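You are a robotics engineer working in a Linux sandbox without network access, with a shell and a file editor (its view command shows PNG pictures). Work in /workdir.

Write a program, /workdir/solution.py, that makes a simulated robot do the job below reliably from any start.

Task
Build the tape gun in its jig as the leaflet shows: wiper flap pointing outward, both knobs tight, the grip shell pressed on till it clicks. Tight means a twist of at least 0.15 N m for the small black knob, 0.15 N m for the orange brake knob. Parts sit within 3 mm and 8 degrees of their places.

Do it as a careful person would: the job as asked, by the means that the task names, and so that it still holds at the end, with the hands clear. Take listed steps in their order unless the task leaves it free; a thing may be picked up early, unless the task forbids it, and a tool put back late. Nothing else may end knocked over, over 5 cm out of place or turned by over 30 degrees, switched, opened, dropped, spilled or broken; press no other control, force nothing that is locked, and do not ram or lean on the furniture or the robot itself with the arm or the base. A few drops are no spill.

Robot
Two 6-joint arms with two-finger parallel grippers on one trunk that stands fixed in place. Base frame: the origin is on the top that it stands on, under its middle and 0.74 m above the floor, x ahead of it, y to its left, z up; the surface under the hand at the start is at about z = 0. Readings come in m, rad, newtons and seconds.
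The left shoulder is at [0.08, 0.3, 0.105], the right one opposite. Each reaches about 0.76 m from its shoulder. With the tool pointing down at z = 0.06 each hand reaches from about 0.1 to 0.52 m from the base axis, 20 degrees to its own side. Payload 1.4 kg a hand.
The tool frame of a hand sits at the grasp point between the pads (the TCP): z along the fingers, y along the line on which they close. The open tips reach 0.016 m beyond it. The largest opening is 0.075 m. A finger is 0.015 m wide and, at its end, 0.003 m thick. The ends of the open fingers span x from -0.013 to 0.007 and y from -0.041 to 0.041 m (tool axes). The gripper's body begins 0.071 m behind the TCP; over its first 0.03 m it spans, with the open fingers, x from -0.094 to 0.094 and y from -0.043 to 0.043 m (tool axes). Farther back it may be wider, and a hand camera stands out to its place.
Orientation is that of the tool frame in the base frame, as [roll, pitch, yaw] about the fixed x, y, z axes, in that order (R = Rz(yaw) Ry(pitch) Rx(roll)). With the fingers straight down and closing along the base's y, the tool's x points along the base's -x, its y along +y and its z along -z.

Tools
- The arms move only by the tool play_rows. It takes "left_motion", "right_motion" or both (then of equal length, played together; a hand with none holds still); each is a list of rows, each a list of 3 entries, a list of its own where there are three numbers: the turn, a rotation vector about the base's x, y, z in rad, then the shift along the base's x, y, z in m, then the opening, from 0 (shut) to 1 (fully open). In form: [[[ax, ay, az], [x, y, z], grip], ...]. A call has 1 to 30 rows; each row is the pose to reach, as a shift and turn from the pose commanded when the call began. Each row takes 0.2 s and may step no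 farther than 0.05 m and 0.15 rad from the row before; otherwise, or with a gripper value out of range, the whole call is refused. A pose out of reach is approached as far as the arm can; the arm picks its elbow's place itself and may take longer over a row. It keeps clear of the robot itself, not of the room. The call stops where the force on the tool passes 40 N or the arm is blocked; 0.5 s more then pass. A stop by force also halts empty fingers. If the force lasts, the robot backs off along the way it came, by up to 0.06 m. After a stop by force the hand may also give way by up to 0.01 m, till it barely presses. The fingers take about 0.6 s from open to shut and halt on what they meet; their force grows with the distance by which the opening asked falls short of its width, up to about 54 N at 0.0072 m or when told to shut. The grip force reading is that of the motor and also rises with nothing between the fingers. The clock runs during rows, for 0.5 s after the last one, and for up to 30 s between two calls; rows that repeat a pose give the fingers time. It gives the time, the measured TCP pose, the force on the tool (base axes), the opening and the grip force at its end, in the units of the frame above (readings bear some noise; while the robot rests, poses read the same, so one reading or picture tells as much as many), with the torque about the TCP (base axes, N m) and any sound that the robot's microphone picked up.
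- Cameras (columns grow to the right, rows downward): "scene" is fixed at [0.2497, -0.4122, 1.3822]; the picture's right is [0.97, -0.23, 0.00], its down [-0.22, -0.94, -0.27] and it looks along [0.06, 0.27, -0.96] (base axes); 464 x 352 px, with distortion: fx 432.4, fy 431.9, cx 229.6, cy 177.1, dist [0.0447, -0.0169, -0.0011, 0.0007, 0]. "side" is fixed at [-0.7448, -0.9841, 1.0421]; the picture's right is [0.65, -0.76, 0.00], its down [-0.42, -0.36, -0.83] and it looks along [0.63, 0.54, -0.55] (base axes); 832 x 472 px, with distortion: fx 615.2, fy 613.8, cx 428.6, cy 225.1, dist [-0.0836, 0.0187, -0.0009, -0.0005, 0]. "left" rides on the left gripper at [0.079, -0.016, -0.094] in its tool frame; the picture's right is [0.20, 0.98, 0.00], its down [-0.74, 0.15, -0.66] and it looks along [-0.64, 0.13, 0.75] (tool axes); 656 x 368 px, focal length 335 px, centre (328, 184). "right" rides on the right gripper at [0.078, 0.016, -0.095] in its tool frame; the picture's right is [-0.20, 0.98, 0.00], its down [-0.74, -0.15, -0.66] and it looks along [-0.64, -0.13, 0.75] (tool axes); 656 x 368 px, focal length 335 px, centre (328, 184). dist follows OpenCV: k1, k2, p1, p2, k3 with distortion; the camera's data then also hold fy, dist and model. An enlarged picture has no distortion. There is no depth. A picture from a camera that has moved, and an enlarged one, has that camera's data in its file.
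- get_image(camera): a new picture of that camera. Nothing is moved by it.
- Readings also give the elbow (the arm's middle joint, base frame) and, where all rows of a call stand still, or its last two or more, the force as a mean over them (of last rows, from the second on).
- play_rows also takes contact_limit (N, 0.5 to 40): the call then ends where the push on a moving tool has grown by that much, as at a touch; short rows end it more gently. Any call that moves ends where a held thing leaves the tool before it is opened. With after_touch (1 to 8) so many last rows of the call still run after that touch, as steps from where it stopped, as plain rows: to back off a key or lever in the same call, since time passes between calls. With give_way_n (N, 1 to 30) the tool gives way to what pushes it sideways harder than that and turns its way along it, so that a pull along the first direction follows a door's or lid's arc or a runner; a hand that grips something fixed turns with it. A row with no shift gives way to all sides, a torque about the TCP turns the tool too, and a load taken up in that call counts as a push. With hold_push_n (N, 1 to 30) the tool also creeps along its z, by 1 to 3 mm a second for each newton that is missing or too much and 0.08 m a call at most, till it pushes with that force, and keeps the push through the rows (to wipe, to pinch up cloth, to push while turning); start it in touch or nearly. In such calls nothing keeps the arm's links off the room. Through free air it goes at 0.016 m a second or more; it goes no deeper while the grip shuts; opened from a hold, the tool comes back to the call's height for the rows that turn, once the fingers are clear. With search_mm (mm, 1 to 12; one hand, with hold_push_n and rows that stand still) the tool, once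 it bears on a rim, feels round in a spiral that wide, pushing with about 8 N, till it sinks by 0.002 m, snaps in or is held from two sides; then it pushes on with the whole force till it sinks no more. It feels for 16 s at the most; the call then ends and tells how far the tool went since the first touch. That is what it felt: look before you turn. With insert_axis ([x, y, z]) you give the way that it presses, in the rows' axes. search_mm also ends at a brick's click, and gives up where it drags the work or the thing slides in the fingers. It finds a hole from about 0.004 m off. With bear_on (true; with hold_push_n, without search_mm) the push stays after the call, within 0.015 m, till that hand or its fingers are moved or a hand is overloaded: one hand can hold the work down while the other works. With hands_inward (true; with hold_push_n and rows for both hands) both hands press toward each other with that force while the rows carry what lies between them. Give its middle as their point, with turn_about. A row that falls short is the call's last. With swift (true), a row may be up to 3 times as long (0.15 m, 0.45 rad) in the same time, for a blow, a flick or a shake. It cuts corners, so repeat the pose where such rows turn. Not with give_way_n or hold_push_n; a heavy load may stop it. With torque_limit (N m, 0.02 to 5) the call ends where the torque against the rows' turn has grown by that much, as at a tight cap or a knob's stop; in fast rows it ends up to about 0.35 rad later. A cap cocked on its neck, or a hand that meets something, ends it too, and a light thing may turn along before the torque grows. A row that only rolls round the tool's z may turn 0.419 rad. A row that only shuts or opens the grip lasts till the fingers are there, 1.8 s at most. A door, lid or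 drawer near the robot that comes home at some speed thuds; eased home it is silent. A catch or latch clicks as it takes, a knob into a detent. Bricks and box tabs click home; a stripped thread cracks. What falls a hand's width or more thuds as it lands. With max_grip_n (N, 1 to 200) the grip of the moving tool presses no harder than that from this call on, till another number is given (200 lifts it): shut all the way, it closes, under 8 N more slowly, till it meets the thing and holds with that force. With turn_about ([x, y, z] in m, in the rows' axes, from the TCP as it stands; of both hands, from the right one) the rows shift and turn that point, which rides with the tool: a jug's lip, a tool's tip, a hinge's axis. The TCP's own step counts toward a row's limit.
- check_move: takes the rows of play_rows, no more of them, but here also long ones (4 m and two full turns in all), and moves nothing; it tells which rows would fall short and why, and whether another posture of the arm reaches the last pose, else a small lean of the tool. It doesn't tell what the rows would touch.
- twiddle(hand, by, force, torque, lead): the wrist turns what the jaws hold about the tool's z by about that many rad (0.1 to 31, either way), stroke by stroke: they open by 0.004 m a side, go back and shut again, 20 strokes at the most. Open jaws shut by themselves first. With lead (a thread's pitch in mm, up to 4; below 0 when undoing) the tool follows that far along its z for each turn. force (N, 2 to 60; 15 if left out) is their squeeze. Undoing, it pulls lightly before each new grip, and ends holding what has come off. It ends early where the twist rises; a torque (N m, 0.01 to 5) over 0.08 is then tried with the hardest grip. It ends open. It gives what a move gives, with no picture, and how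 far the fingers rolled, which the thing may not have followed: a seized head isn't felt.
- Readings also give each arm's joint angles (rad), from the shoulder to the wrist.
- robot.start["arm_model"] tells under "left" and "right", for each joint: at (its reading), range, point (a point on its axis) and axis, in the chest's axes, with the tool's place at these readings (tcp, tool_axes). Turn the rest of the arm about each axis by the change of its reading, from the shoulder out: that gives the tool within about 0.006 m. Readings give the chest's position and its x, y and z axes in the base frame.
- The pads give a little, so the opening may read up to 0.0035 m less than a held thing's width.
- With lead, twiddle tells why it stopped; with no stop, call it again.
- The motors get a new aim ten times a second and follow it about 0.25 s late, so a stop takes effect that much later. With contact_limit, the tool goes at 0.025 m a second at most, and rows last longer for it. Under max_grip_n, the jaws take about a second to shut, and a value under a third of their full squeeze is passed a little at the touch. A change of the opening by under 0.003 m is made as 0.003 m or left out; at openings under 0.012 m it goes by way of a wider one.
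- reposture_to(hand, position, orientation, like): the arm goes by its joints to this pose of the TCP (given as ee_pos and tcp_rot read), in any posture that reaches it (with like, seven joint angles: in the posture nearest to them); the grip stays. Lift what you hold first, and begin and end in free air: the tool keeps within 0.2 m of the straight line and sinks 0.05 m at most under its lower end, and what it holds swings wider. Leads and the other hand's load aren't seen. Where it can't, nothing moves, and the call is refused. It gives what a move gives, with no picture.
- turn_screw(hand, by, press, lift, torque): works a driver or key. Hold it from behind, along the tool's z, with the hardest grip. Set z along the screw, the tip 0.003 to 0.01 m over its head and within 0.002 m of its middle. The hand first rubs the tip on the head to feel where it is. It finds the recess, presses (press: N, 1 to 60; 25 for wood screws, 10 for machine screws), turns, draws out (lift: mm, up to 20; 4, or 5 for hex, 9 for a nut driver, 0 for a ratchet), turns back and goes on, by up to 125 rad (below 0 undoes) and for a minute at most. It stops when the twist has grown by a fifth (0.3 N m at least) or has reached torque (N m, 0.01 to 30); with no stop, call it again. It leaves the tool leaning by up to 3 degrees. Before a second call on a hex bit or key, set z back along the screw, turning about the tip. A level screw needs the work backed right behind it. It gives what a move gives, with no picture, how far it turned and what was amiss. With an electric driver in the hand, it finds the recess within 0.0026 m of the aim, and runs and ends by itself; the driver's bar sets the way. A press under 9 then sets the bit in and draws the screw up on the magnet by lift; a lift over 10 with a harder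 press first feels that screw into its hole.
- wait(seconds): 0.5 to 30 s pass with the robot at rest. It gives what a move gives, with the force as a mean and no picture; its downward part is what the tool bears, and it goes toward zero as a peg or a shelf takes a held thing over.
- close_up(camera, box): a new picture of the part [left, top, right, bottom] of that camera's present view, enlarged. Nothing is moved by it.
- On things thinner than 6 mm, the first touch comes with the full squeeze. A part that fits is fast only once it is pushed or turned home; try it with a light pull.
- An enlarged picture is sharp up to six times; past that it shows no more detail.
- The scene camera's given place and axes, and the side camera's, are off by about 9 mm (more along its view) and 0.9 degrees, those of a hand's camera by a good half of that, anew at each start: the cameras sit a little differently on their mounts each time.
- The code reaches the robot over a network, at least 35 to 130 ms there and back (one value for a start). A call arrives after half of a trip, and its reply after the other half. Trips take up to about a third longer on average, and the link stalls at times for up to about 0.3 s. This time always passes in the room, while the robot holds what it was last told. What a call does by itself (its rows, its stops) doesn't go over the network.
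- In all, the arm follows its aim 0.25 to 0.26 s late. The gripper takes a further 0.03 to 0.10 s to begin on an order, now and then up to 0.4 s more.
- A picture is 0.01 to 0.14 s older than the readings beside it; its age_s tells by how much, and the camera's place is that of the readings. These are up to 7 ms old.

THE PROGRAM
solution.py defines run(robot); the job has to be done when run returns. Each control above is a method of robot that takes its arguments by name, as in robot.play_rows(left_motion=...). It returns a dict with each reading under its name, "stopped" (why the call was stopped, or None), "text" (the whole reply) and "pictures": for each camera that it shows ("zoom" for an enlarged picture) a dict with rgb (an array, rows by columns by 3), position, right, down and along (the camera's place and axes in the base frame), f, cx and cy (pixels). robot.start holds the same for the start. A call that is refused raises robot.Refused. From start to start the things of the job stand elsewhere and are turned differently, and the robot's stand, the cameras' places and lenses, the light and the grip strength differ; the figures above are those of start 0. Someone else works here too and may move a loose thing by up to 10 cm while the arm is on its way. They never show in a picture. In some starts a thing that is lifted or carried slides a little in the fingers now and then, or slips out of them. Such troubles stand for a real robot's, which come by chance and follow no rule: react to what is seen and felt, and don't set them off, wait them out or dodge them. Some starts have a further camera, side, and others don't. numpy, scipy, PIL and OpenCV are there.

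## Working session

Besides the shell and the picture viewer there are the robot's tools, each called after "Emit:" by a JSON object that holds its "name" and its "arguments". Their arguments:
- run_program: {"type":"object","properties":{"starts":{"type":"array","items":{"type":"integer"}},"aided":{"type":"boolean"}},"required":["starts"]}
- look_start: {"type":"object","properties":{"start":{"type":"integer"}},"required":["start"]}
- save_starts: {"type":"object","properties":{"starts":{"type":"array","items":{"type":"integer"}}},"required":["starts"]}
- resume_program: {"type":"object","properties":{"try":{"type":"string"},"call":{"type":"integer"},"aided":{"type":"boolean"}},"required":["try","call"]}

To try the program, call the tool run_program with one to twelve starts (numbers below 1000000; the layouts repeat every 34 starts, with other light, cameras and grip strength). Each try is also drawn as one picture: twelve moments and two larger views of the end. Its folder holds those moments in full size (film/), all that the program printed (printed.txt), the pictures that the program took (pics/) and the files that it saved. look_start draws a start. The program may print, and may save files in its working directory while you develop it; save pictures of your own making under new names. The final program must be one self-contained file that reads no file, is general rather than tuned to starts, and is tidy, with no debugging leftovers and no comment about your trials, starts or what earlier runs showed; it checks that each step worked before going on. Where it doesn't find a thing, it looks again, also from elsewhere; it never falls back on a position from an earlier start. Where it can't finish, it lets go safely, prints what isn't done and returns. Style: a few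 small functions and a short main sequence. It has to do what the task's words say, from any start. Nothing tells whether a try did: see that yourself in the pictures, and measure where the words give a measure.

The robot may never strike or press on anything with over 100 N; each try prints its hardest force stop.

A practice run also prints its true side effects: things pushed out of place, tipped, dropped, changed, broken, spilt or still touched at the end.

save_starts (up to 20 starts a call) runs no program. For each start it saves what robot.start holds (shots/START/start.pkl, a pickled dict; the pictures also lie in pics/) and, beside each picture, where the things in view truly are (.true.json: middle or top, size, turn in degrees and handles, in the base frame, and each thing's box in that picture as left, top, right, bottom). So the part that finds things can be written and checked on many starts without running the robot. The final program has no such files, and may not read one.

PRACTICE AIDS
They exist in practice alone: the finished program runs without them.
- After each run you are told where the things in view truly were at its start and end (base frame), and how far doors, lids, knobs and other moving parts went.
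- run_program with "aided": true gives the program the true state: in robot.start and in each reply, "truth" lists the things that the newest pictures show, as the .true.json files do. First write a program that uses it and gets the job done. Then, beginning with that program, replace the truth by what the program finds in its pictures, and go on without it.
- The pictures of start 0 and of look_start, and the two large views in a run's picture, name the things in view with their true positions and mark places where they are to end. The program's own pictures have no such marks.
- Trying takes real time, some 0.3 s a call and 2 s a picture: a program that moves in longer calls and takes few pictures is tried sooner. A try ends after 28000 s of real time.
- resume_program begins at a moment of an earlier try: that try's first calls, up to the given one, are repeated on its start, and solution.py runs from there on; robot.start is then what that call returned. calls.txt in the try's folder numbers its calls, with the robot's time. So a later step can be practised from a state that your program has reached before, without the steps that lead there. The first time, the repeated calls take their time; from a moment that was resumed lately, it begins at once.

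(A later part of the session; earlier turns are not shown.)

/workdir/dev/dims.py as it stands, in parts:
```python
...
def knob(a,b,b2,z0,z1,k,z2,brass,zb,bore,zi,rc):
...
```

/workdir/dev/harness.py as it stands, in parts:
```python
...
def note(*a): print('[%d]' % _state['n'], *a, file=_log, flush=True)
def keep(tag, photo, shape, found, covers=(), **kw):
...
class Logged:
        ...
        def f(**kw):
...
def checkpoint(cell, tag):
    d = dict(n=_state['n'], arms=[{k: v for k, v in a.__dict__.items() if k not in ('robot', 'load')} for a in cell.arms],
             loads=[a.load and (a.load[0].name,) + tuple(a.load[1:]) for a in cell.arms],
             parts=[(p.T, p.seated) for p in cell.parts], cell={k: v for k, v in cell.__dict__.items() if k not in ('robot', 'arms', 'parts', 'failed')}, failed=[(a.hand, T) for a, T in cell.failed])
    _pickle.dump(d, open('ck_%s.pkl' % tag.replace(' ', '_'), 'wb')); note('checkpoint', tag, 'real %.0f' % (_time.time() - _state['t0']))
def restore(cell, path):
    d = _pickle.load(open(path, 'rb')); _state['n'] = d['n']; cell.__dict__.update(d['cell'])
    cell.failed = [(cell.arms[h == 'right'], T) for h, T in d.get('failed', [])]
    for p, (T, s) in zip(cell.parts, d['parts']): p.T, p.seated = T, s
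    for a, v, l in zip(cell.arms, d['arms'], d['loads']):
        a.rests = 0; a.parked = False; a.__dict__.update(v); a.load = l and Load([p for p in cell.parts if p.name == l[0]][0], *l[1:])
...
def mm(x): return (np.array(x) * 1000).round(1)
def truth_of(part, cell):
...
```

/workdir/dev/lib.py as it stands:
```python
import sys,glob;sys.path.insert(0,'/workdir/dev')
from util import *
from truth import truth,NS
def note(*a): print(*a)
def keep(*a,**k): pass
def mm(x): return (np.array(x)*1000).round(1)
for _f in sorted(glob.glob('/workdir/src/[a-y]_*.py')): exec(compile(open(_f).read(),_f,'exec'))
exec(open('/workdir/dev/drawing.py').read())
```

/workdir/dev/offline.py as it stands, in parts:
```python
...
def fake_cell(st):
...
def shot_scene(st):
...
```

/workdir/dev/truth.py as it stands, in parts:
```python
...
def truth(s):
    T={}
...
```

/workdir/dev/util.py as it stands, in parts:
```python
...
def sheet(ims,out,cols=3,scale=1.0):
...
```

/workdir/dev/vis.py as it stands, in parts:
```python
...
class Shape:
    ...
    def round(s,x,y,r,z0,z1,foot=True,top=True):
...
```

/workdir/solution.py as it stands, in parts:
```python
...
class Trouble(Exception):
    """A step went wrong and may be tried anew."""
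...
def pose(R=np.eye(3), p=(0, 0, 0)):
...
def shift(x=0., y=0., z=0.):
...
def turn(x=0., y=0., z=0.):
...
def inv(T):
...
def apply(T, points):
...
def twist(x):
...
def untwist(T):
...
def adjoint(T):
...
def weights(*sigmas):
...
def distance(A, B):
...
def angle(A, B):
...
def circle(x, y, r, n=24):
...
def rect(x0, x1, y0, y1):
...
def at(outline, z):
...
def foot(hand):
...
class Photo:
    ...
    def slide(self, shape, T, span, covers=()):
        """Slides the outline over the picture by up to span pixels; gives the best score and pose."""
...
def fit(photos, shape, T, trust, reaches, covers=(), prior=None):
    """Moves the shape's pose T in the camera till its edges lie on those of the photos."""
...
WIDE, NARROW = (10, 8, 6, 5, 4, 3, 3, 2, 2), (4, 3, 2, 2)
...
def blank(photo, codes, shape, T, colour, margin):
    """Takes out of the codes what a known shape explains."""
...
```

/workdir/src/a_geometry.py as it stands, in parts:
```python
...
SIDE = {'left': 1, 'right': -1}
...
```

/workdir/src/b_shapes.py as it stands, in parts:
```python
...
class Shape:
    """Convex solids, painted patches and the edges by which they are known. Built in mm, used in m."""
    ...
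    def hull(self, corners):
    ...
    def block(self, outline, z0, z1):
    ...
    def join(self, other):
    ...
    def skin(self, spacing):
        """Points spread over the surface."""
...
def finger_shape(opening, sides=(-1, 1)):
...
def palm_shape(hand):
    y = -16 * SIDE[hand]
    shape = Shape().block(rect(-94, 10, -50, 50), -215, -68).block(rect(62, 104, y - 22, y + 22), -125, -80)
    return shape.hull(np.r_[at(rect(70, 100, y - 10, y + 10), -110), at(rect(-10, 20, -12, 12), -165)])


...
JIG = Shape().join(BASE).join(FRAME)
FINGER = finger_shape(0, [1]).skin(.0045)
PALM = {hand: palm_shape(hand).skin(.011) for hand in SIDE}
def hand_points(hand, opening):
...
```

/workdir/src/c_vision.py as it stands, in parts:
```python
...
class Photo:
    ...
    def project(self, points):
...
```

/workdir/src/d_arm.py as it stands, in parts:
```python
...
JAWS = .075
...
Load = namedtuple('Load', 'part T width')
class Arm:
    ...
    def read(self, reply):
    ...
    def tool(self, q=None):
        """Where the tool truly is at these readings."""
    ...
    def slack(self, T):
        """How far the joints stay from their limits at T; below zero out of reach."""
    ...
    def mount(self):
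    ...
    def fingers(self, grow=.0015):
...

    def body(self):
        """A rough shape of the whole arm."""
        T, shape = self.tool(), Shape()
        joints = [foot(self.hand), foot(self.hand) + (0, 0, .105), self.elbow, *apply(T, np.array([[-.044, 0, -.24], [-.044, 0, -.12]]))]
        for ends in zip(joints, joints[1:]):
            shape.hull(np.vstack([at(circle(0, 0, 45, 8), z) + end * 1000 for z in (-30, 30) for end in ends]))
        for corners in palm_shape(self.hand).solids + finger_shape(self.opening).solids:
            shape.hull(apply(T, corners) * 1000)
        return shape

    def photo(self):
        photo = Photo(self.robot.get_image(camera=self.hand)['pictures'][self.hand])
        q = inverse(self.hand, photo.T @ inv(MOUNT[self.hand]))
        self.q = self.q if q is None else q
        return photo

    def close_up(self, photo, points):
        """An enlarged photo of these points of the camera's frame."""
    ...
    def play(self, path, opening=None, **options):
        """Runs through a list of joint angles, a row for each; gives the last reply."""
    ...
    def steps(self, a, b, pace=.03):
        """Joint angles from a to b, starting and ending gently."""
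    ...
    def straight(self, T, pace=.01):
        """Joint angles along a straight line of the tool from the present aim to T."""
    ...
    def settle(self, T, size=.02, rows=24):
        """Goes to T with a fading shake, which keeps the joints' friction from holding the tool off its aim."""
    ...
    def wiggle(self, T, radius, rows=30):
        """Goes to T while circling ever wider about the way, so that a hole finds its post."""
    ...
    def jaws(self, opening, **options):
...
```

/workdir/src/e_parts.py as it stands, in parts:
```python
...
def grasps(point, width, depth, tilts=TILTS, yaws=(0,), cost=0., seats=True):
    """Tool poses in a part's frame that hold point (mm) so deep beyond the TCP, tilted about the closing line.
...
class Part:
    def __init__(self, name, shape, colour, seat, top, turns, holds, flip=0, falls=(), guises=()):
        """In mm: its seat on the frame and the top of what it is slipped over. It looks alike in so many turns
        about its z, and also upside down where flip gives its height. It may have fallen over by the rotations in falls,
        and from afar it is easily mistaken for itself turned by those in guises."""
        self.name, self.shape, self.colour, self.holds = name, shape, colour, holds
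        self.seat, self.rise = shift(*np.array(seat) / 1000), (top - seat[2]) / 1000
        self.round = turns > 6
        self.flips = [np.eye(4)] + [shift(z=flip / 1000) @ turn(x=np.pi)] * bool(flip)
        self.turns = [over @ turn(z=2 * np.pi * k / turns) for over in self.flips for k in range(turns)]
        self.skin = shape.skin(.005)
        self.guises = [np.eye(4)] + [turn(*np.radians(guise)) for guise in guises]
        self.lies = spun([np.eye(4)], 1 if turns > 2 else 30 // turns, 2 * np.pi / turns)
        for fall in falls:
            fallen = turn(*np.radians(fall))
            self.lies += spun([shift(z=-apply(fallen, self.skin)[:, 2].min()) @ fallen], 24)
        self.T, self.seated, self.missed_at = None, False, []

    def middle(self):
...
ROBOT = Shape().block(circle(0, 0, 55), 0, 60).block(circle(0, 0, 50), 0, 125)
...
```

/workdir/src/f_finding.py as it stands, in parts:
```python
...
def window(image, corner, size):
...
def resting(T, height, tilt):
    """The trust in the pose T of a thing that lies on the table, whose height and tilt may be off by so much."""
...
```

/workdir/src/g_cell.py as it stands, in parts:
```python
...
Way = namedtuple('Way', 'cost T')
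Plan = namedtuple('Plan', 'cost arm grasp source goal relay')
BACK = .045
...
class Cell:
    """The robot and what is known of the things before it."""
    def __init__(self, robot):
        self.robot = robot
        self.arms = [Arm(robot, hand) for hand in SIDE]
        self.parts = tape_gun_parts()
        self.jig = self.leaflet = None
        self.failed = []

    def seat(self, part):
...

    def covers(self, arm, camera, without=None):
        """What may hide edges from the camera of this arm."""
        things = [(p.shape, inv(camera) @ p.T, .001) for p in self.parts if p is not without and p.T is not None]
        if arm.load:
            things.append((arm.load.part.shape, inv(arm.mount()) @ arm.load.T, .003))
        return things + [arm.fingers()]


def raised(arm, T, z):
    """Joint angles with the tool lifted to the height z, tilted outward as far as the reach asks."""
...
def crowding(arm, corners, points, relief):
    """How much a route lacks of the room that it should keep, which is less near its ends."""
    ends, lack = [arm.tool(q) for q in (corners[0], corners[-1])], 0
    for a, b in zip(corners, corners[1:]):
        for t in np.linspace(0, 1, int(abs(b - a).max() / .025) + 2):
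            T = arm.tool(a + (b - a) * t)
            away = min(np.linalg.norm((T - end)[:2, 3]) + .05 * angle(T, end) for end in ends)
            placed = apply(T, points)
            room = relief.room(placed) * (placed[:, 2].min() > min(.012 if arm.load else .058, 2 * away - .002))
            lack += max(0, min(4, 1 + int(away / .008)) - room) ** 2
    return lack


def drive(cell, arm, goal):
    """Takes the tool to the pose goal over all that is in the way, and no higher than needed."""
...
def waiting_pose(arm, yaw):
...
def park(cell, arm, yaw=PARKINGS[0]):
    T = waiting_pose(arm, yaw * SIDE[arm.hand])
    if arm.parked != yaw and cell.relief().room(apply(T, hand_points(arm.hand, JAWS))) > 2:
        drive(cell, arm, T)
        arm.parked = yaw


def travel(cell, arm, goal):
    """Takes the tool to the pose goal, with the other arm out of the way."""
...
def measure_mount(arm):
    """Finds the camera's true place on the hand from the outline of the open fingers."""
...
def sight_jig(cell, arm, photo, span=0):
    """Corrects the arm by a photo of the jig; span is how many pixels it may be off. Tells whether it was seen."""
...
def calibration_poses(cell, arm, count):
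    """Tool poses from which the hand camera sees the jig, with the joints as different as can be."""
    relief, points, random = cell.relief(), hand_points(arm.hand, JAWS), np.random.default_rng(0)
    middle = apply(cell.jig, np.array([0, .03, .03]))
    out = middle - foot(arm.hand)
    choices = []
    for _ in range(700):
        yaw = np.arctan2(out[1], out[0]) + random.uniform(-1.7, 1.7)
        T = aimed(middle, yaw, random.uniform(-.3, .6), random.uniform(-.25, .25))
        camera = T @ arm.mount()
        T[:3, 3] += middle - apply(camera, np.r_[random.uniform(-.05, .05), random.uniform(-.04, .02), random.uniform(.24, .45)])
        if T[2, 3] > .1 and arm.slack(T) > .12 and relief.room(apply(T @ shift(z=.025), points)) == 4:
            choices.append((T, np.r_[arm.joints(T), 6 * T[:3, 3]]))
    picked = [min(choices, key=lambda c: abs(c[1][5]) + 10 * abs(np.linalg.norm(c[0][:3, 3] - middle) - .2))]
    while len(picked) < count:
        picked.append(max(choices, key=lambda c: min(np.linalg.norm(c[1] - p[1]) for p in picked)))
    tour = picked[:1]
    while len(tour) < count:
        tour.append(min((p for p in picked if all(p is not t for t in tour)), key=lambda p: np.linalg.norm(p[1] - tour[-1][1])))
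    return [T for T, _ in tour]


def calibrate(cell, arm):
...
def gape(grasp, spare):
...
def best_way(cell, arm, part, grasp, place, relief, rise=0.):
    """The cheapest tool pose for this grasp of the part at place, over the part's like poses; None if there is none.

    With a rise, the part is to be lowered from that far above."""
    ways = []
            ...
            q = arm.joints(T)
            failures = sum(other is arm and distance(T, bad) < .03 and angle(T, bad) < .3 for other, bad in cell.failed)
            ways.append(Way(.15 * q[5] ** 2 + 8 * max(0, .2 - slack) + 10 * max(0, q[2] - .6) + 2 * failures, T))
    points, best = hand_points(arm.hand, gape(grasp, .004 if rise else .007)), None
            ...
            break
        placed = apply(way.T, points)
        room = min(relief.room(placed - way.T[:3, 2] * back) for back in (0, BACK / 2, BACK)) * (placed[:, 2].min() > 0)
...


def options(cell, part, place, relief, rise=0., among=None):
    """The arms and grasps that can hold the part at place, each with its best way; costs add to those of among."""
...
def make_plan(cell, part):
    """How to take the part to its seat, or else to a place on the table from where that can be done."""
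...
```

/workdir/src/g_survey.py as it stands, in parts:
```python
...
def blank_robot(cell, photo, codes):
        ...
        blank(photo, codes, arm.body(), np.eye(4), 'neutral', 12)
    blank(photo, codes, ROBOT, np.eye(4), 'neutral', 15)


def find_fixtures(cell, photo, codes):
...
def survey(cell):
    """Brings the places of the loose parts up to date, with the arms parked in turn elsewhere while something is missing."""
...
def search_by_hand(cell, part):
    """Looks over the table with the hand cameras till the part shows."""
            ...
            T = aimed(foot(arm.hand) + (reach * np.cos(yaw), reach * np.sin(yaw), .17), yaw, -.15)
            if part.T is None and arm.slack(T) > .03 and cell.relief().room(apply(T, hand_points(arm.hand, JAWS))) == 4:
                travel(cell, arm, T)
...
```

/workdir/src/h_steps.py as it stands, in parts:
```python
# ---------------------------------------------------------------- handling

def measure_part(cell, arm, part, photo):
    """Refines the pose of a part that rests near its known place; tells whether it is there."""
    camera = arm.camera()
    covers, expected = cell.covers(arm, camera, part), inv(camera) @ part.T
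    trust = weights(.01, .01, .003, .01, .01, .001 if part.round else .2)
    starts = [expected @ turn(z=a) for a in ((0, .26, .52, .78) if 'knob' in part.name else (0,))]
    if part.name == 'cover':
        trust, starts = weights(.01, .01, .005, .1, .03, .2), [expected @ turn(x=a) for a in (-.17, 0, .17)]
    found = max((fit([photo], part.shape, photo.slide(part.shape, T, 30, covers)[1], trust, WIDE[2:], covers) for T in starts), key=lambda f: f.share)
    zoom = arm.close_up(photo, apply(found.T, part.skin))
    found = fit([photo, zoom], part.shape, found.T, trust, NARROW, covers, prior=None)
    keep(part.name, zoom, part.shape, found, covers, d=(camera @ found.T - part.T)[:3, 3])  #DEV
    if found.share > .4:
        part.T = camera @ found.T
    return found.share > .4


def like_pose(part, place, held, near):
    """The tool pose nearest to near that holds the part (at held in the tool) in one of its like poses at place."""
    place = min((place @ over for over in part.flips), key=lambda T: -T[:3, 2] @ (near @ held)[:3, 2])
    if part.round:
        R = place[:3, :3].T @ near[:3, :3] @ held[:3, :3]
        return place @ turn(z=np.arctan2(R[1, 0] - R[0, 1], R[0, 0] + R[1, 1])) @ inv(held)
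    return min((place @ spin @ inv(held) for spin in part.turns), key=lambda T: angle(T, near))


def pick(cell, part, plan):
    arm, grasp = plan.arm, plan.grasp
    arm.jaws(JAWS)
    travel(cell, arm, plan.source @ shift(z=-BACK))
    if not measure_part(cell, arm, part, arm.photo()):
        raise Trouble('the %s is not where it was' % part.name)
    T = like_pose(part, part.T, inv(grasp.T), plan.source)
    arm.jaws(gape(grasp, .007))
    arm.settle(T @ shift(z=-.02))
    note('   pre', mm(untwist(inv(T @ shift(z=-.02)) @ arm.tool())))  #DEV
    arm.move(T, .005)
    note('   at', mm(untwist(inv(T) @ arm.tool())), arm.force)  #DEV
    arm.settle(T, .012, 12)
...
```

View /workdir/view/a.png

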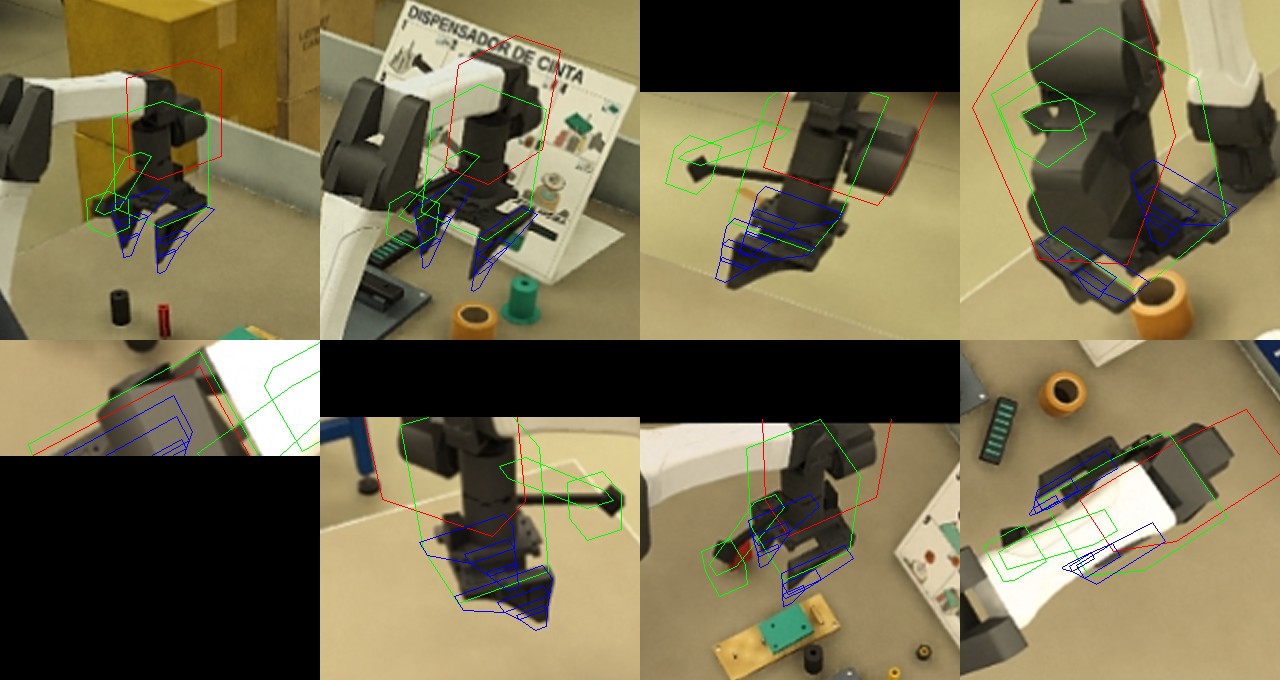

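```bash
cd /workdir && python3 - <<'E'
import sys;sys.path.insert(0,'dev');from edit import *
sub('src/b_shapes.py',"    return shape.hull(np.r_[at(rect(70, 100, y - 10, y + 10), -110), at(rect(-10, 20, -12, 12), -165)])","    return shape.block(rect(0, 70, y - 12, y + 12), -125, -88)")
sub('src/b_shapes.py',"FINGER = finger_shape","WRIST = Shape().block(rect(-94, 39, -32, 32), -203, -132).block(rect(-41, 39, -35, 35), -275, -200)\nWRIST_SKIN = WRIST.skin(.02)\nFINGER = finger_shape")
cut('src/d_arm.py',"    def body(self):","    def photo",'''    def wrist(self, T):
        """The frame of the link before the last joint, with the tool at T."""
        q = self.joints(T)
        return T @ shift(-.044) @ turn(z=0 if q is None else q[5])

    def placed(self, T, points):
        """Points of the hand, together with those of the wrist, with the tool at T."""
        return np.vstack([apply(T, points), apply(self.wrist(T), WRIST_SKIN)])

    def body(self):
        """A rough shape of the whole arm."""
        T, shape = self.tool(), Shape()
        joints = foot(self.hand), foot(self.hand) + (0, 0, .105), self.elbow, (self.wrist(T) @ shift(z=-.24))[:3, 3]
        for ends in zip(joints, joints[1:]):
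            shape.hull(np.vstack([at(circle(0, 0, 45, 8), z) + end * 1000 for z in (-30, 30) for end in ends]))
        for link, place in (palm_shape(self.hand), T), (finger_shape(self.opening), T), (WRIST, self.wrist(T)):
            for corners in link.solids:
                shape.hull(apply(place, corners) * 1000)
        return shape

''')
sub('src/g_cell.py',"            placed = apply(T, points)\n","            placed = arm.placed(T, points)\n")
sub('src/g_cell.py',"cell.relief().room(apply(T, hand_points(arm.hand, JAWS))) > 2","cell.is_free(arm, T)")
sub('src/g_survey.py',"arm.slack(T) > .03 and cell.relief().room(apply(T, hand_points(arm.hand, JAWS))) == 4","cell.is_free(arm, T)")
sub('src/g_cell.py',"    def covers(self,",'''    def is_free(self, arm, T):
        return arm.slack(T) > .02 and self.relief().room(arm.placed(T, hand_points(arm.hand, JAWS))) > 2

    def covers(self,''')
sub('src/g_cell.py',"relief.room(apply(T @ shift(z=.025), points)) == 4","relief.room(arm.placed(T @ shift(z=.025), points)) == 4 and arm.joints(T)[2] < .6")
sub('src/g_cell.py',"placed = apply(way.T, points)","placed = arm.placed(way.T, points)")
sub('src/g_survey.py',"    blank(photo, codes, ROBOT, np.eye(4), 'neutral', 15)\n","    blank(photo, codes, ROBOT, np.eye(4), 'neutral', 15)\n    blank(photo, codes, Shape().block(rect(-400, -50, -1000, 1000), 0, 1), np.eye(4), 'any', 1)\n")
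sub('src/g_cell.py',"Plan = namedtuple('Plan', 'cost arm grasp source goal relay')","Plan = namedtuple('Plan', 'cost arm grasp source goal relay')")
open('src/h_steps.py','w').write('''# ---------------------------------------------------------------- handling

def measure_part(cell, arm, part, photo, near):
    """The pose of a resting part as the hand camera shows it close to the pose near, or None if it is not there."""
    camera = arm.camera()
    covers, expected = cell.covers(arm, camera, part), inv(camera) @ near
    trust = resting(near, .004, .03) + weights(9, 9, 9, 9, 9, .001 if part.round else 9)
    starts = [expected @ guise for guise in part.guises]
    if part.name in ('cover', 'wiper'):
        starts += [T @ turn(*lean) for T in starts for lean in ((.17, 0, 0), (-.17, 0, 0), (0, 0, .2), (0, 0, -.2))]
    fits = [fit([photo], part.shape, photo.slide(part.shape, T, 36, covers)[1], trust, WIDE[2:], covers) for T in starts]
    found = max(fits, key=lambda f: f.share * (f.count > 40))
    zoom = arm.close_up(photo, apply(found.T, part.skin))
    found = fit([photo, zoom], part.shape, found.T, trust, NARROW, covers)
    keep(part.name, zoom, part.shape, found, covers, d=(camera @ found.T - near)[:3, 3], z=(camera @ found.T)[:3, 2])  #DEV
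    return camera @ found.T if found.share > .5 and found.count > 80 else None


def measure_load(arm, photo):
    """Measures how the part sits in the fingers, where it may have slid or swung."""
    part, held, _ = arm.load
    view, move = inv(arm.mount()), adjoint(held)
    covers = [arm.fingers()]
    trust = move.T @ weights(.003, .001, .003, .01, .06, .01) @ move + weights(9, 9, 9, 9, 9, .001 if part.round else 9)
    zoom = arm.close_up(photo, apply(view @ held, part.skin))
    best = None
    for span, swing in [(12, 0)] + [(45, a) for a in (0, .15, -.15, .3, -.3, .5, -.5)]:
        expected = view @ turn(y=swing) @ held
        found = fit([photo], part.shape, photo.slide(part.shape, expected, span, covers)[1], trust, WIDE[2:], covers, expected)
        found = fit([photo, zoom], part.shape, found.T, trust, NARROW, covers, expected)
        best = found if best is None or found.share > best.share else best
        if best.share > .68:
            break
    keep('held', zoom, part.shape, best, covers, d=untwist(inv(view) @ best.T @ inv(held)))  #DEV
    if best.share < .42:
        raise Trouble('the %s does not sit in the fingers as it should' % part.name)
    arm.load = arm.load._replace(T=inv(view) @ best.T)


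def like_pose(part, place, held, near):
    """The tool pose nearest to near that holds the part (at held in the tool) in one of its like poses at place."""
    place = min((place @ over for over in part.flips), key=lambda T: -T[:3, 2] @ (near @ held)[:3, 2])
    if part.round:
        R = place[:3, :3].T @ near[:3, :3] @ held[:3, :3]
        return place @ turn(z=np.arctan2(R[1, 0] - R[0, 1], R[0, 0] + R[1, 1])) @ inv(held)
    return min((place @ spin @ inv(held) for spin in part.turns), key=lambda T: angle(T, near))


def approach(cell, part):
    """Brings a hand over the part and measures it there; gives the plan and the tool pose for the grasp."""
    for _ in range(4):
        plan = make_plan(cell, part)
        arm, cell.trying = plan.arm, (plan.arm, plan.source)
        note(part.name, arm.hand, 'cost %.1f' % plan.cost, 'relay' * (plan.relay is not None), plan.source[:3, 2], plan.goal[:3, 2])  #DEV
        arm.jaws(JAWS)
        travel(cell, arm, plan.source @ shift(z=-BACK))
        found = measure_part(cell, arm, part, arm.photo(), part.T)
        if found is None:
            part.missed_at.append(part.middle())
            part.T = None
            raise Trouble('the %s is not where it was' % part.name)
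        part.T = found
        T = like_pose(part, part.T, inv(plan.grasp.T), plan.source)
        room = cell.relief(part).room(arm.placed(T, hand_points(arm.hand, gape(plan.grasp, .007))))
        if distance(T, plan.source) < .02 and angle(T, plan.source) < .6 and arm.slack(T) > .03 and room:
            return plan, T
    raise Trouble('there is no good way to the %s' % part.name)


def pick(cell, part):
    """Takes the part up; gives the plan for it."""
    plan, T = approach(cell, part)
    arm, grasp = plan.arm, plan.grasp
    arm.jaws(gape(grasp, .007))
    arm.settle(T @ shift(z=-.022))
    arm.move(T, .005)
    arm.settle(T, .012, 12)
    arm.jaws(0, max_grip_n=200)
    note('   shut', mm(arm.opening), mm(untwist(inv(T) @ arm.tool())), arm.force)  #DEV
    if abs(arm.opening - grasp.width + .0015) > .004:
        raise Trouble('the fingers missed the %s' % part.name)
    arm.load, arm.heard = Load(part, inv(arm.tool()) @ part.T, arm.opening), ''
    part.origin, part.T, part.missed_at = (part.T, T), None, []
    arm.move(shift(z=.015) @ arm.tool(arm.aim), .005)
    cell.trying = arm, plan.goal
    return plan


def let_go(arm, spare):
    """Opens the fingers, once they no longer pull or push, and draws them back."""
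    arm.settle(arm.tool(), .012, 10)
    (part, held, width), arm.load = arm.load, None
    part.T = arm.tool() @ held
    arm.jaws(width + 2 * spare)
    arm.move(arm.tool(arm.aim) @ shift(z=-BACK))


def put_down(cell, arm, place, near):
    """Stands the held part at place, with the tool about as at near."""
    part = arm.load.part
    travel(cell, arm, shift(z=.018) @ like_pose(part, place, arm.load.T, near))
    try:
        measure_load(arm, arm.photo())
    except Trouble:
        pass
    T = like_pose(part, place, arm.load.T, near)
    arm.settle(shift(z=.008) @ T)
    arm.wiggle(shift(z=-.005) @ T, 0, 16)
    note('   put', mm(untwist(inv(T) @ arm.tool())), arm.force)  #DEV
    let_go(arm, .007)
    part.T = place


def align(cell, arm, near):
    """Brings the held part just over its post; gives the tool's pose with the part seated."""
    part = arm.load.part
    for k in range(4):
        photo = arm.photo()
        measure_load(arm, photo)
        sight_jig(cell, arm, photo, 0 if k else 20)
        seated = like_pose(part, cell.seat(part), arm.load.T, near)
        off = (arm.tool() @ arm.load.T - seated @ arm.load.T)[:2, 3]
        note('   off', mm(off), 'tool', mm(untwist(inv(shift(z=part.rise + .004) @ seated) @ arm.tool())), truth_of(part, cell))  #DEV
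        if arm.slack(seated) < 0 or not cell.relief().room(arm.placed(seated, hand_points(arm.hand, arm.opening + .002))):
            raise Trouble('the %s has slid too far in the fingers' % part.name)
        if k and np.linalg.norm(off) < .0012 and angle(seated, arm.tool()) < .015:
            break
        arm.settle(shift(z=part.rise + .004) @ seated)
    return seated


def lower(arm, seated, top, bottom):
    """Works the held part down its post from the height top to bottom; tells whether it got there."""
    offset = lambda: (arm.tool() @ arm.load.T - seated @ arm.load.T)[:3, 3]
    arm.wiggle(shift(z=max(top - .009, bottom - .005)) @ seated, .003, 20)
    note('   in', mm(offset()), arm.force)  #DEV
    for _ in range(12):
        before = offset()[2]
        if before < bottom + .0025 or np.linalg.norm(offset()[:2]) > .006:
            break
        for radius in 0, .0045, .006:
            arm.wiggle(shift(z=max(before - (.009 if radius else .016), bottom - .006)) @ seated, radius, 30 if radius else 12)
            note('   down', radius, mm(offset()), arm.force)  #DEV
            if offset()[2] < max(before - .004, bottom + .0025):
                break
        else:
            break
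    return offset()[2] < bottom + .0035 and np.linalg.norm(offset()[:2]) < .0045


def misplacement(part, T, place):
    """How far (sideways, upward) and by what angle the pose T is off place, over the part's like poses."""
    T = like_pose(part, T, np.eye(4), place)
    return np.linalg.norm((T - place)[:2, 3]), T[2, 3] - place[2, 3], angle(T, place)


def put_on(cell, arm, near):
    """Slips the held part over its post and sees that it stays there."""
    part = arm.load.part
    travel(cell, arm, shift(z=part.rise + .01) @ like_pose(part, cell.seat(part), arm.load.T, near))
    for _ in range(4):
        seated = align(cell, arm, near)
        checkpoint(cell, 'hover ' + part.name)  #DEV
        if lower(arm, seated, part.rise, part.perch):
            break
        arm.move(shift(z=max(0, seated[2, 3] + part.rise + .01 - arm.tool()[2, 3])) @ arm.tool(), .005)
    else:
        raise Trouble('the %s does not go on' % part.name)
    let_go(arm, .004)
    photo, place = arm.photo(), shift(z=part.perch) @ cell.seat(part)
    sight_jig(cell, arm, photo)
    found = measure_part(cell, arm, part, photo, place)
    if found is None:
        part.T = None
        raise Trouble('the %s is not on its post' % part.name)
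    aside, up, turned = misplacement(part, found, place)
    note('   placed', mm([aside, up, turned]), truth_of(part, cell))  #DEV
    if aside > .0035 or abs(up) > .0035 or (turned > .12 and 'knob' not in part.name):
        part.T = found
        raise Trouble('the %s sits askew' % part.name)
    part.T, part.seated = place, True


# ---------------------------------------------------------------- fastening

STRIDE = .12


def knob_arc(cell, part):
    """The arm and the tool poses for the best clockwise stroke on a knob."""
    relief, best = cell.relief(part), (0, None, [])
    for arm in cell.arms:
        for grasp in part.holds:
            points, arc = hand_points(arm.hand, gape(grasp, .006)), []
            for a in np.arange(0, 11, STRIDE):
                T = shift(z=.0015) @ cell.seat(part) @ turn(z=-a) @ grasp.T
                free = min(arm.slack(T), arm.slack(T @ shift(z=-.03))) > .08 and arm.joints(T)[2] < .75
                arc = (arc + [T])[-31:] if free and not cell.failures(arm, T) and relief.room(arm.placed(T, points)) else []
                best = max(best, (len(arc) / (1 + grasp.cost), arm, arc), key=lambda b: b[0])
    if len(best[2]) < 7:
        raise Trouble('there is no room to turn the %s' % part.name)
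    return best[1:]


def stroke(arm, arc, end, width, pace):
    """Takes a new grip at the start of the arc and follows it to its pose number end; gives the turn made and whether the knob held."""
    here = lambda: min(range(len(arc)), key=lambda i: angle(arc[i], arm.tool()))
    arm.play(arm.straight(arc[here()]) + [arm.joints(T) for T in arc[here()::-1]])
    arm.settle(arc[0], .016, 10)
    arm.jaws(0, max_grip_n=40)
    if abs(arm.opening - width) > .004:
        raise Trouble('the fingers missed the knob')
    rows = [a @ twist(untwist(inv(a) @ b) * t) for a, b in zip(arc, arc[1:end + 1]) for t in np.arange(1, pace + 1) / pace]
    reply = arm.play([arm.joints(T) for T in rows], torque_limit=.25)
    made = here() * STRIDE
    note('   stroke %.2f' % made, mm(arm.opening), reply[arm.hand + '_moment'], arm.force)  #DEV
    arm.jaws(width + .012)
    return made, 'torque' in (reply['stopped'] or '')


def tighten(cell, part):
    """Screws a knob down till it holds against a slow stroke with a new grip, and sees that it is down."""
    (arm, arc), width = knob_arc(cell, part), part.holds[0].width
    cell.trying = arm, arc[0]
    note('arc', arm.hand, len(arc), arc[0][:3, 2])  #DEV
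    arm.jaws(width + .012)
    travel(cell, arm, arc[0] @ shift(z=-.03))
    sight_jig(cell, arm, arm.photo(), 20)
    arm.settle(arc[0] @ shift(z=-.02))
    arm.move(arc[0], .005)
    turned, holds = 0, 0
    while holds < 2:
        made, held = stroke(arm, arc, 6 if holds else len(arc) - 1, width, 4 if holds else 1)
        turned, holds = turned + max(made, .5), holds + 1 if held else 0
        if turned > 60:
            raise Trouble('the %s does not come tight' % part.name)
    arm.move(arm.tool(arm.aim) @ shift(z=-.03))
    photo = arm.photo()
    sight_jig(cell, arm, photo)
    found = measure_part(cell, arm, part, photo, cell.seat(part))
    note('   tight after %.1f' % turned, found is not None and mm(misplacement(part, found, cell.seat(part))), truth_of(part, cell))  #DEV
    if (turned < 25) if found is None else (found[2, 3] > cell.seat(part)[2, 3] + .003):
        raise Trouble('the %s sticks before it is down' % part.name)
    part.T = cell.seat(part)


def press_home(cell, part):
    """Presses the shell with shut fingers, harder and harder, till it clicks."""
    for y in 0, 25, -25:
        if any('snap' in arm.heard or 'click' in arm.heard for arm in cell.arms):
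            return
        tips = [(arm, grasp, Way(grasp.cost, None)) for arm in cell.arms for grasp in grasps((0, y, 17), 0, 15, yaws=(0, 90))]
        found = options(cell, part, cell.seat(part), cell.relief(part), .001, tips)
        if not found:
            continue
        arm, _, (_, (T, _)) = min(found, key=lambda o: o[2].cost)
        arm.jaws(0, max_grip_n=20)
        travel(cell, arm, shift(z=.025) @ T)
        sight_jig(cell, arm, arm.photo(), 20)
        arm.settle(shift(z=.008) @ T)
        for depth in np.arange(0, .11, .005):
            stopped = arm.move(shift(z=-depth) @ T, .002)['stopped']
            if stopped or arm.heard.count('snap') or arm.force[2] > 36 or np.linalg.norm((arm.tool() - T)[:2, 3]) > .008:
                break
        note('   pressed', mm(depth), mm(untwist(inv(T) @ arm.tool())), arm.force)  #DEV
        arm.move(shift(z=.025) @ T)
    raise Trouble('the %s does not click' % part.name)


''')
open('src/z_main.py','w').write('''# ---------------------------------------------------------------- the job

def get_ready(cell):
    for arm in cell.arms:
        arm.play(arm.steps(arm.aim, raised(arm, arm.tool(), .19)))
        drive(cell, arm, waiting_pose(arm, arm.q[0]))
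        park(cell, arm)
        measure_mount(arm)
    survey(cell)
    for arm in cell.arms:
        calibrate(cell, arm)
    checkpoint(cell, 'ready')  #DEV


def free_hands(cell):
    """Puts back what a hand still holds, and draws the fingers out of the work."""
    for arm in cell.arms:
        if arm.load:
            put_down(cell, arm, *arm.load.part.origin)
        elif not arm.parked and arm.tool()[2, 3] < .13:
            arm.aim = arm.q
            arm.jaws(arm.opening + .012)
            arm.move(arm.tool() @ shift(z=-.02))


def advance(cell, part):
    """Takes the next step with a part; tells whether it is done."""
    if not part.seated:
        survey(cell)
        if part.T is None:
            search_by_hand(cell, part)
        plan = pick(cell, part)
        if plan.relay is not None:
            put_down(cell, plan.arm, plan.relay, plan.goal)
            return False
        put_on(cell, plan.arm, plan.goal)
        checkpoint(cell, 'on ' + part.name)  #DEV
    if 'knob' in part.name:
        tighten(cell, part)
    if 'shell' in part.name:
        press_home(cell, part)
    return True


def install(cell, part):
    for attempt in range(10):
        try:
            cell.trying = None
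            if attempt:
                free_hands(cell)
            if advance(cell, part):
                return
        except Trouble as trouble:
            note('TROUBLE', trouble)  #DEV
            print('[%d]' % _state['n'], trouble)  #DEV
            cell.failed += [cell.trying] if cell.trying else []
            reason = trouble
    raise Trouble('the %s is not fitted' % part.name)


def clear_away(cell):
    for step in [lambda: free_hands(cell)] + [lambda arm=arm: park(cell, arm) for arm in cell.arms]:
        try:
            step()
        except Trouble as trouble:
            print('While clearing away:', trouble)


def run(robot):
    robot = Logged(robot)  #DEV
    cell = Cell(robot)
    todo = list(cell.parts)
    try:
        todo = begin(cell) or todo  #DEV
        if cell.jig is None:  #DEV
            pass  #DEV
        get_ready(cell)
        while todo:
            install(cell, todo[0])
            checkpoint(cell, 'done ' + todo[0].name)  #DEV
            todo.pop(0)
        print('The tape gun is built.')
    except Trouble as trouble:
        print('Stopped: %s. Not done: %s.' % (trouble, ', '.join(part.name for part in todo)))
    clear_away(cell)
''')
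sub('src/z_main.py',"""        todo = begin(cell) or todo  #DEV
        if cell.jig is None:  #DEV
            pass  #DEV
""","        todo = resumed(cell, todo)  #DEV\n")
sub('src/z_main.py',"def get_ready(cell):\n","def get_ready(cell):\n    if cell.jig is not None: return  #DEV\n")
sub('src/z_main.py',"            reason = trouble\n","")
sub('src/g_cell.py',"        self.failed = []\n","        self.trying, self.failed = None, []\n")
sub('src/g_cell.py',"    def is_free(self,",'''    def failures(self, arm, T):
        """How often a step went wrong with this arm at about this pose."""
        return sum(other is arm and distance(T, bad) < .03 and angle(T, bad) < .3 for other, bad in self.failed)

    def is_free(self,''')
sub('src/g_cell.py',"            failures = sum(other is arm and distance(T, bad) < .03 and angle(T, bad) < .3 for other, bad in cell.failed)\n","")
sub('src/g_cell.py',"2 * failures, T))","2 * cell.failures(arm, T), T))")
sub('src/e_parts.py',"        self.T, self.seated, self.missed_at = None, False, []\n","        self.perch = {'black knob': .006, 'orange knob': .0065, 'grip shell': .001}.get(name, 0.)\n        self.T, self.origin, self.seated, self.missed_at = None, None, False, []\n")
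sub('dev/harness.py',"k not in ('robot', 'arms', 'parts', 'failed')}","k not in ('robot', 'arms', 'parts', 'failed', 'trying')}, extra=[(p.origin, p.missed_at) for p in cell.parts]")
sub('dev/harness.py',"    for p, (T, s) in zip","    for p, e in zip(cell.parts, d.get('extra', [])): p.origin, p.missed_at = e\n    for p, (T, s) in zip")
open('dev/harness.py','a').write('''RESUME = None
def resumed(cell, todo):
    if not RESUME: return todo
    restore(cell, RESUME)
    for a in cell.arms: a.read(cell.robot.start) if a.hand + '_opening' in cell.robot.start else None
    k = sum(p.seated for p in cell.parts)
    return todo[k if 'ck_on' not in RESUME else k - 1:]
''')
E
cat > build.sh <<'E'
#!/bin/bash
# build.sh -> final solution (no dev lines);  build.sh dev [checkpoint] -> logging build;  build.sh dev/x.py -> experiment
cd /workdir
if [ -z "$1" ]; then cat src/[a-z]_*.py | grep -v '#DEV' > solution.py
elif [ "$1" = dev ]; then cat src/[a-z]_*.py dev/harness.py > solution.py; [ -n "$2" ] && echo "RESUME = '/workdir/$2'" >> solution.py
else cat src/[a-z]_*.py dev/harness.py "$@" > solution.py; fi
python3 -m py_compile solution.py && wc -l solution.py
E
cat > dev/plans.py <<'E'
exec(open('/workdir/dev/offline.py').read())
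import time
for st in map(int,sys.argv[1:]):
    cell=fake_cell(st);out=[];t=time.time()
    for part in cell.parts:
        s=''
        try:
            for k in range(4):
                p=make_plan(cell,part);s+='%s%.1f'%(p.arm.hand[0],p.cost)
                if p.relay is None: break
                part.T=p.relay;s+='>'
        except Trouble as e: s+='NONE:'+part.name
        part.T=cell.seat(part);part.seated=True
        if 'knob' in part.name:
            try: arm,arc=knob_arc(cell,part);s+='(%s%d %.0f°)'%(arm.hand[0],len(arc),np.degrees(np.arccos(-arc[0][2,2])))
            except Trouble: s+='(NOARC)'
        out.append(s)
    print(st,' '.join(out),'%.0fs'%(time.time()-t),flush=True)
E
(python3 dev/plans.py $(seq 0 16) > view/p1.txt & python3 dev/plans.py $(seq 17 33) > view/p2.txt; wait); cat view/p1.txt view/p2.txt
```

```text
0 l0.8 r0.4 l1.2 r1.5 r2.6(r31 0°) r0.4 r0.4 r1.3 l1.0(r24 10°) r1.1 2s
1 l0.5 l0.3 r1.3 l2.9>l1.3 l2.5(l31 0°) l0.4 r1.4 r2.6 l0.5(l25 10°) r0.9 4s
2 l2.2 r0.3 r1.0 r1.2 l1.9(r31 0°) r1.1 r1.1 r0.8 r2.4(r31 0°) r1.5 2s
3 l1.5 r2.3 l2.0>r0.8 r1.5 l2.0(r31 0°) r0.2 r0.3 r0.8 r0.9(r31 10°) r3.6 5s
4 r0.5 r0.3 r0.9 r1.5 r2.1(r31 0°) r0.7 r3.9 r1.0 r0.3(r28 10°) NONE:grip shell 3s
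5 l0.5 l0.3 l2.5>r1.3 l2.9>l1.1 l2.1(l31 0°) l0.7 r1.4 l2.5 l0.6(l25 10°) r0.9 7s
6 r0.4 r1.5 l4.9>l1.5 r1.5 l2.0(r31 0°) r0.3 r0.3 r1.5 l1.2(r28 10°) r1.0 5s
7 l0.3 r0.4 l1.7 l2.5>r1.0 l2.2(r26 10°) r2.1 r0.7 l2.5 r1.6(r21 20°) r0.9 4s
8 r1.0 r3.5 l2.5>r0.8 r1.1 l2.0(r31 0°) r0.2 r0.3 r0.8 r4.1(r31 10°) r1.3 6s
9 l0.3 l0.3 l0.9 l1.3 l3.8(l31 0°) l0.2 l0.3 l2.8 l0.7(l31 0°) l2.9 3s
10 l0.4 l0.3 l1.6 l3.9>l2.1 r2.3(l31 0°) l0.2 r0.7 l2.5 r0.7(l26 10°) r1.0 5s
11 l0.3 l0.3 l2.8>r1.3 l2.8>l1.2 l2.1(l31 0°) l1.0 r1.9 l0.8 l0.4(l25 10°) r1.0 7s
12 l3.3 NONE:guide roller l1.3 l1.8 l3.5(l29 10°) l0.7 l1.0 l1.1 l0.8(l23 20°) r1.6 2s
13 l0.5 l0.4 NONE:wiper l2.8>l1.3 r2.1(l31 0°) l0.4 l0.4 l2.8 r1.1(l25 10°) r0.9 4s
14 l0.9 l0.3 l1.2 l2.9>l1.3 l2.2(l31 0°) r1.2 l0.3 r2.8 l0.9(l31 0°) l1.0 4s
15 r1.3 l0.3 l7.3>l1.1 l1.9 l3.4(l31 0°) l0.2 l0.7 l2.4 l1.0(l31 0°) r1.2 5s
16 r1.0 r1.9 l5.4>r1.0 r1.4 r1.8(r31 0°) r0.4 r1.3 r2.3 r0.3(r24 10°) r1.2 5s
17 l1.0 r1.5 r1.5 r1.5 r1.9(r31 0°) r0.2 r0.3 r0.8 r0.3(r28 10°) NONE:grip shell 2s
18 l2.4 l1.2 l2.6>l1.1 l1.3 r4.6>l2.2(l31 0°) l0.2 r1.5>l0.3 l0.8 l0.7(l31 0°) l1.1 5s
19 l0.5 l0.3 l1.3 l1.9 l2.2(l31 0°) l0.2 l0.3 l2.9 l1.5(l31 0°) r1.3 2s
20 l0.5 l0.7 l2.3 l1.9 l4.0(l31 0°) l2.0 l2.4 l0.8 l0.3(l31 0°) r1.2 4s
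21 l1.4 l0.7 r0.9 r2.7 r1.9(r26 10°) r0.7 r0.7 r1.2 l0.7(r21 20°) r1.2 3s
22 l0.8 l0.7 l1.0 l2.6>r1.0 l2.3(r26 10°) r0.7 l0.7 r1.2 r0.7(r21 20°) r1.0 4s
23 l1.2 r1.2 l1.0 l2.9>l1.2 l1.9(l31 0°) l0.2 r1.4 r3.8 l1.0(l25 10°) NONE:grip shell 4s
24 l0.3 l0.9 r1.9 r2.6 r1.8(r26 10°) r0.7 r0.7 r2.2 r1.0(r21 20°) r1.0 3s
25 r0.7 r0.5 l1.2 r1.9 l2.1(r31 0°) r0.2 r0.3 r1.5 r1.4(r30 10°) r1.1 4s
26 l0.3 l1.2 l3.6 l2.9>l1.2 l2.8(l31 0°) r1.0 l0.7 r2.6 l1.0(l25 10°) l2.9>r1.0 5s
27 l0.3 l0.7 r2.3>l0.9 l1.9 l2.1(l31 0°) l0.2 l2.1 l1.2 l1.0(l31 0°) r1.7 5s
28 l0.3 l0.7 l2.6>r1.0 r4.0 r2.2(r26 10°) r0.7 r0.7 r1.2 l2.1(r21 20°) r1.1 6s
29 l0.3 l0.3 r2.2>l0.8 l2.8>l1.2 l2.0(l31 0°) l0.2 l1.4 l2.5 r1.0(l25 10°) r0.9 8s
30 l0.6 l0.3 l2.1 l1.3 l2.3(l31 0°) l0.2 l0.7 l2.5 l0.7(l31 0°) r2.4 2s
31 r0.4 r0.3 r0.8 r1.2 l1.8(r31 0°) r0.2 r0.3 r0.8 r0.7(r31 10°) NONE:grip shell 3s
32 l0.4 r0.5 r1.2 r1.8 r2.2(l31 0°) l0.8 r0.3 r1.5 r0.6(r30 10°) r1.1 4s
33 r0.4 r1.1 r1.7 r1.2 r4.2(r31 0°) r0.2 r1.5 r0.8 r0.3(r31 0°) r1.3 3s
```

```bash
cd /workdir && cat > dev/t2.py <<'E'
exec(open('/workdir/dev/offline.py').read())
ims=[]
for st,k in (4,9),(17,9),(23,9),(31,9),(12,1),(13,2):
    ph,q=shot_scene(st);c=fake_cell(st);p=c.parts[k]
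    u,v=ph.project(apply(inv(ph.T),p.T[:3,3])).astype(int)
    ims.append(window(ph.rgb,(u-200,v-200),(400,400)))
    t=truth(st)[NS[TN[p.name]]]
    print(st,t['centre'],t['yaw'],t['tilt'],t['size'],'leaflet frame',None if c.leaflet is None else mm(untwist(inv(c.leaflet)@p.T))[[0,1,5]],'jig',mm(untwist(inv(c.jig)@p.T))[[0,1,5]],[round(np.linalg.norm(p.T[:3,3]-foot(h)),2) for h in SIDE])
sheet(ims,'view/a.png',3)
E
python3 dev/t2.py
```

```text
4 [0.558, -0.441, 0.008] 156.0 0 [0.03, 0.1, 0.016] leaflet frame [  30.1 -340.5 2792.5] jig [ 214.  -257.  2722.7] [np.float64(0.89), np.float64(0.52)]
17 [0.493, -0.099, 0.008] 108.0 0 [0.03, 0.1, 0.016] leaflet frame [ -81.5    4.1 1867.5] jig [ 149.   85. 1885.] [np.float64(0.59), np.float64(0.48)]
23 [0.548, -0.288, 0.008] -175.0 0 [0.03, 0.1, 0.016] leaflet frame [  -56.5  -419.  -3054.3] jig [  204.   -304.  -3054.3] [np.float64(0.76), np.float64(0.49)]
31 [0.498, -0.11, 0.008] 139.0 0 [0.03, 0.1, 0.016] leaflet frame [ -67.5   34.  2426. ] jig [ 154.  124. 2426.] [np.float64(0.6), np.float64(0.48)]
12 [0.737, 0.449, 0.025] 113.0 0 [0.015, 0.015, 0.05] leaflet frame [ -56.3  403.5 2635.4] jig [  59.4  422.8 2757.6] [np.float64(0.69), np.float64(1.01)]
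13 [0.25, 0.253, 0.009] -178.0 90 [0.044, 0.016, 0.05] leaflet frame [ -373.8   179.3 -2194.9] jig [ -107.1   211.5 -2203.8] [np.float64(0.19), np.float64(0.56)]
```

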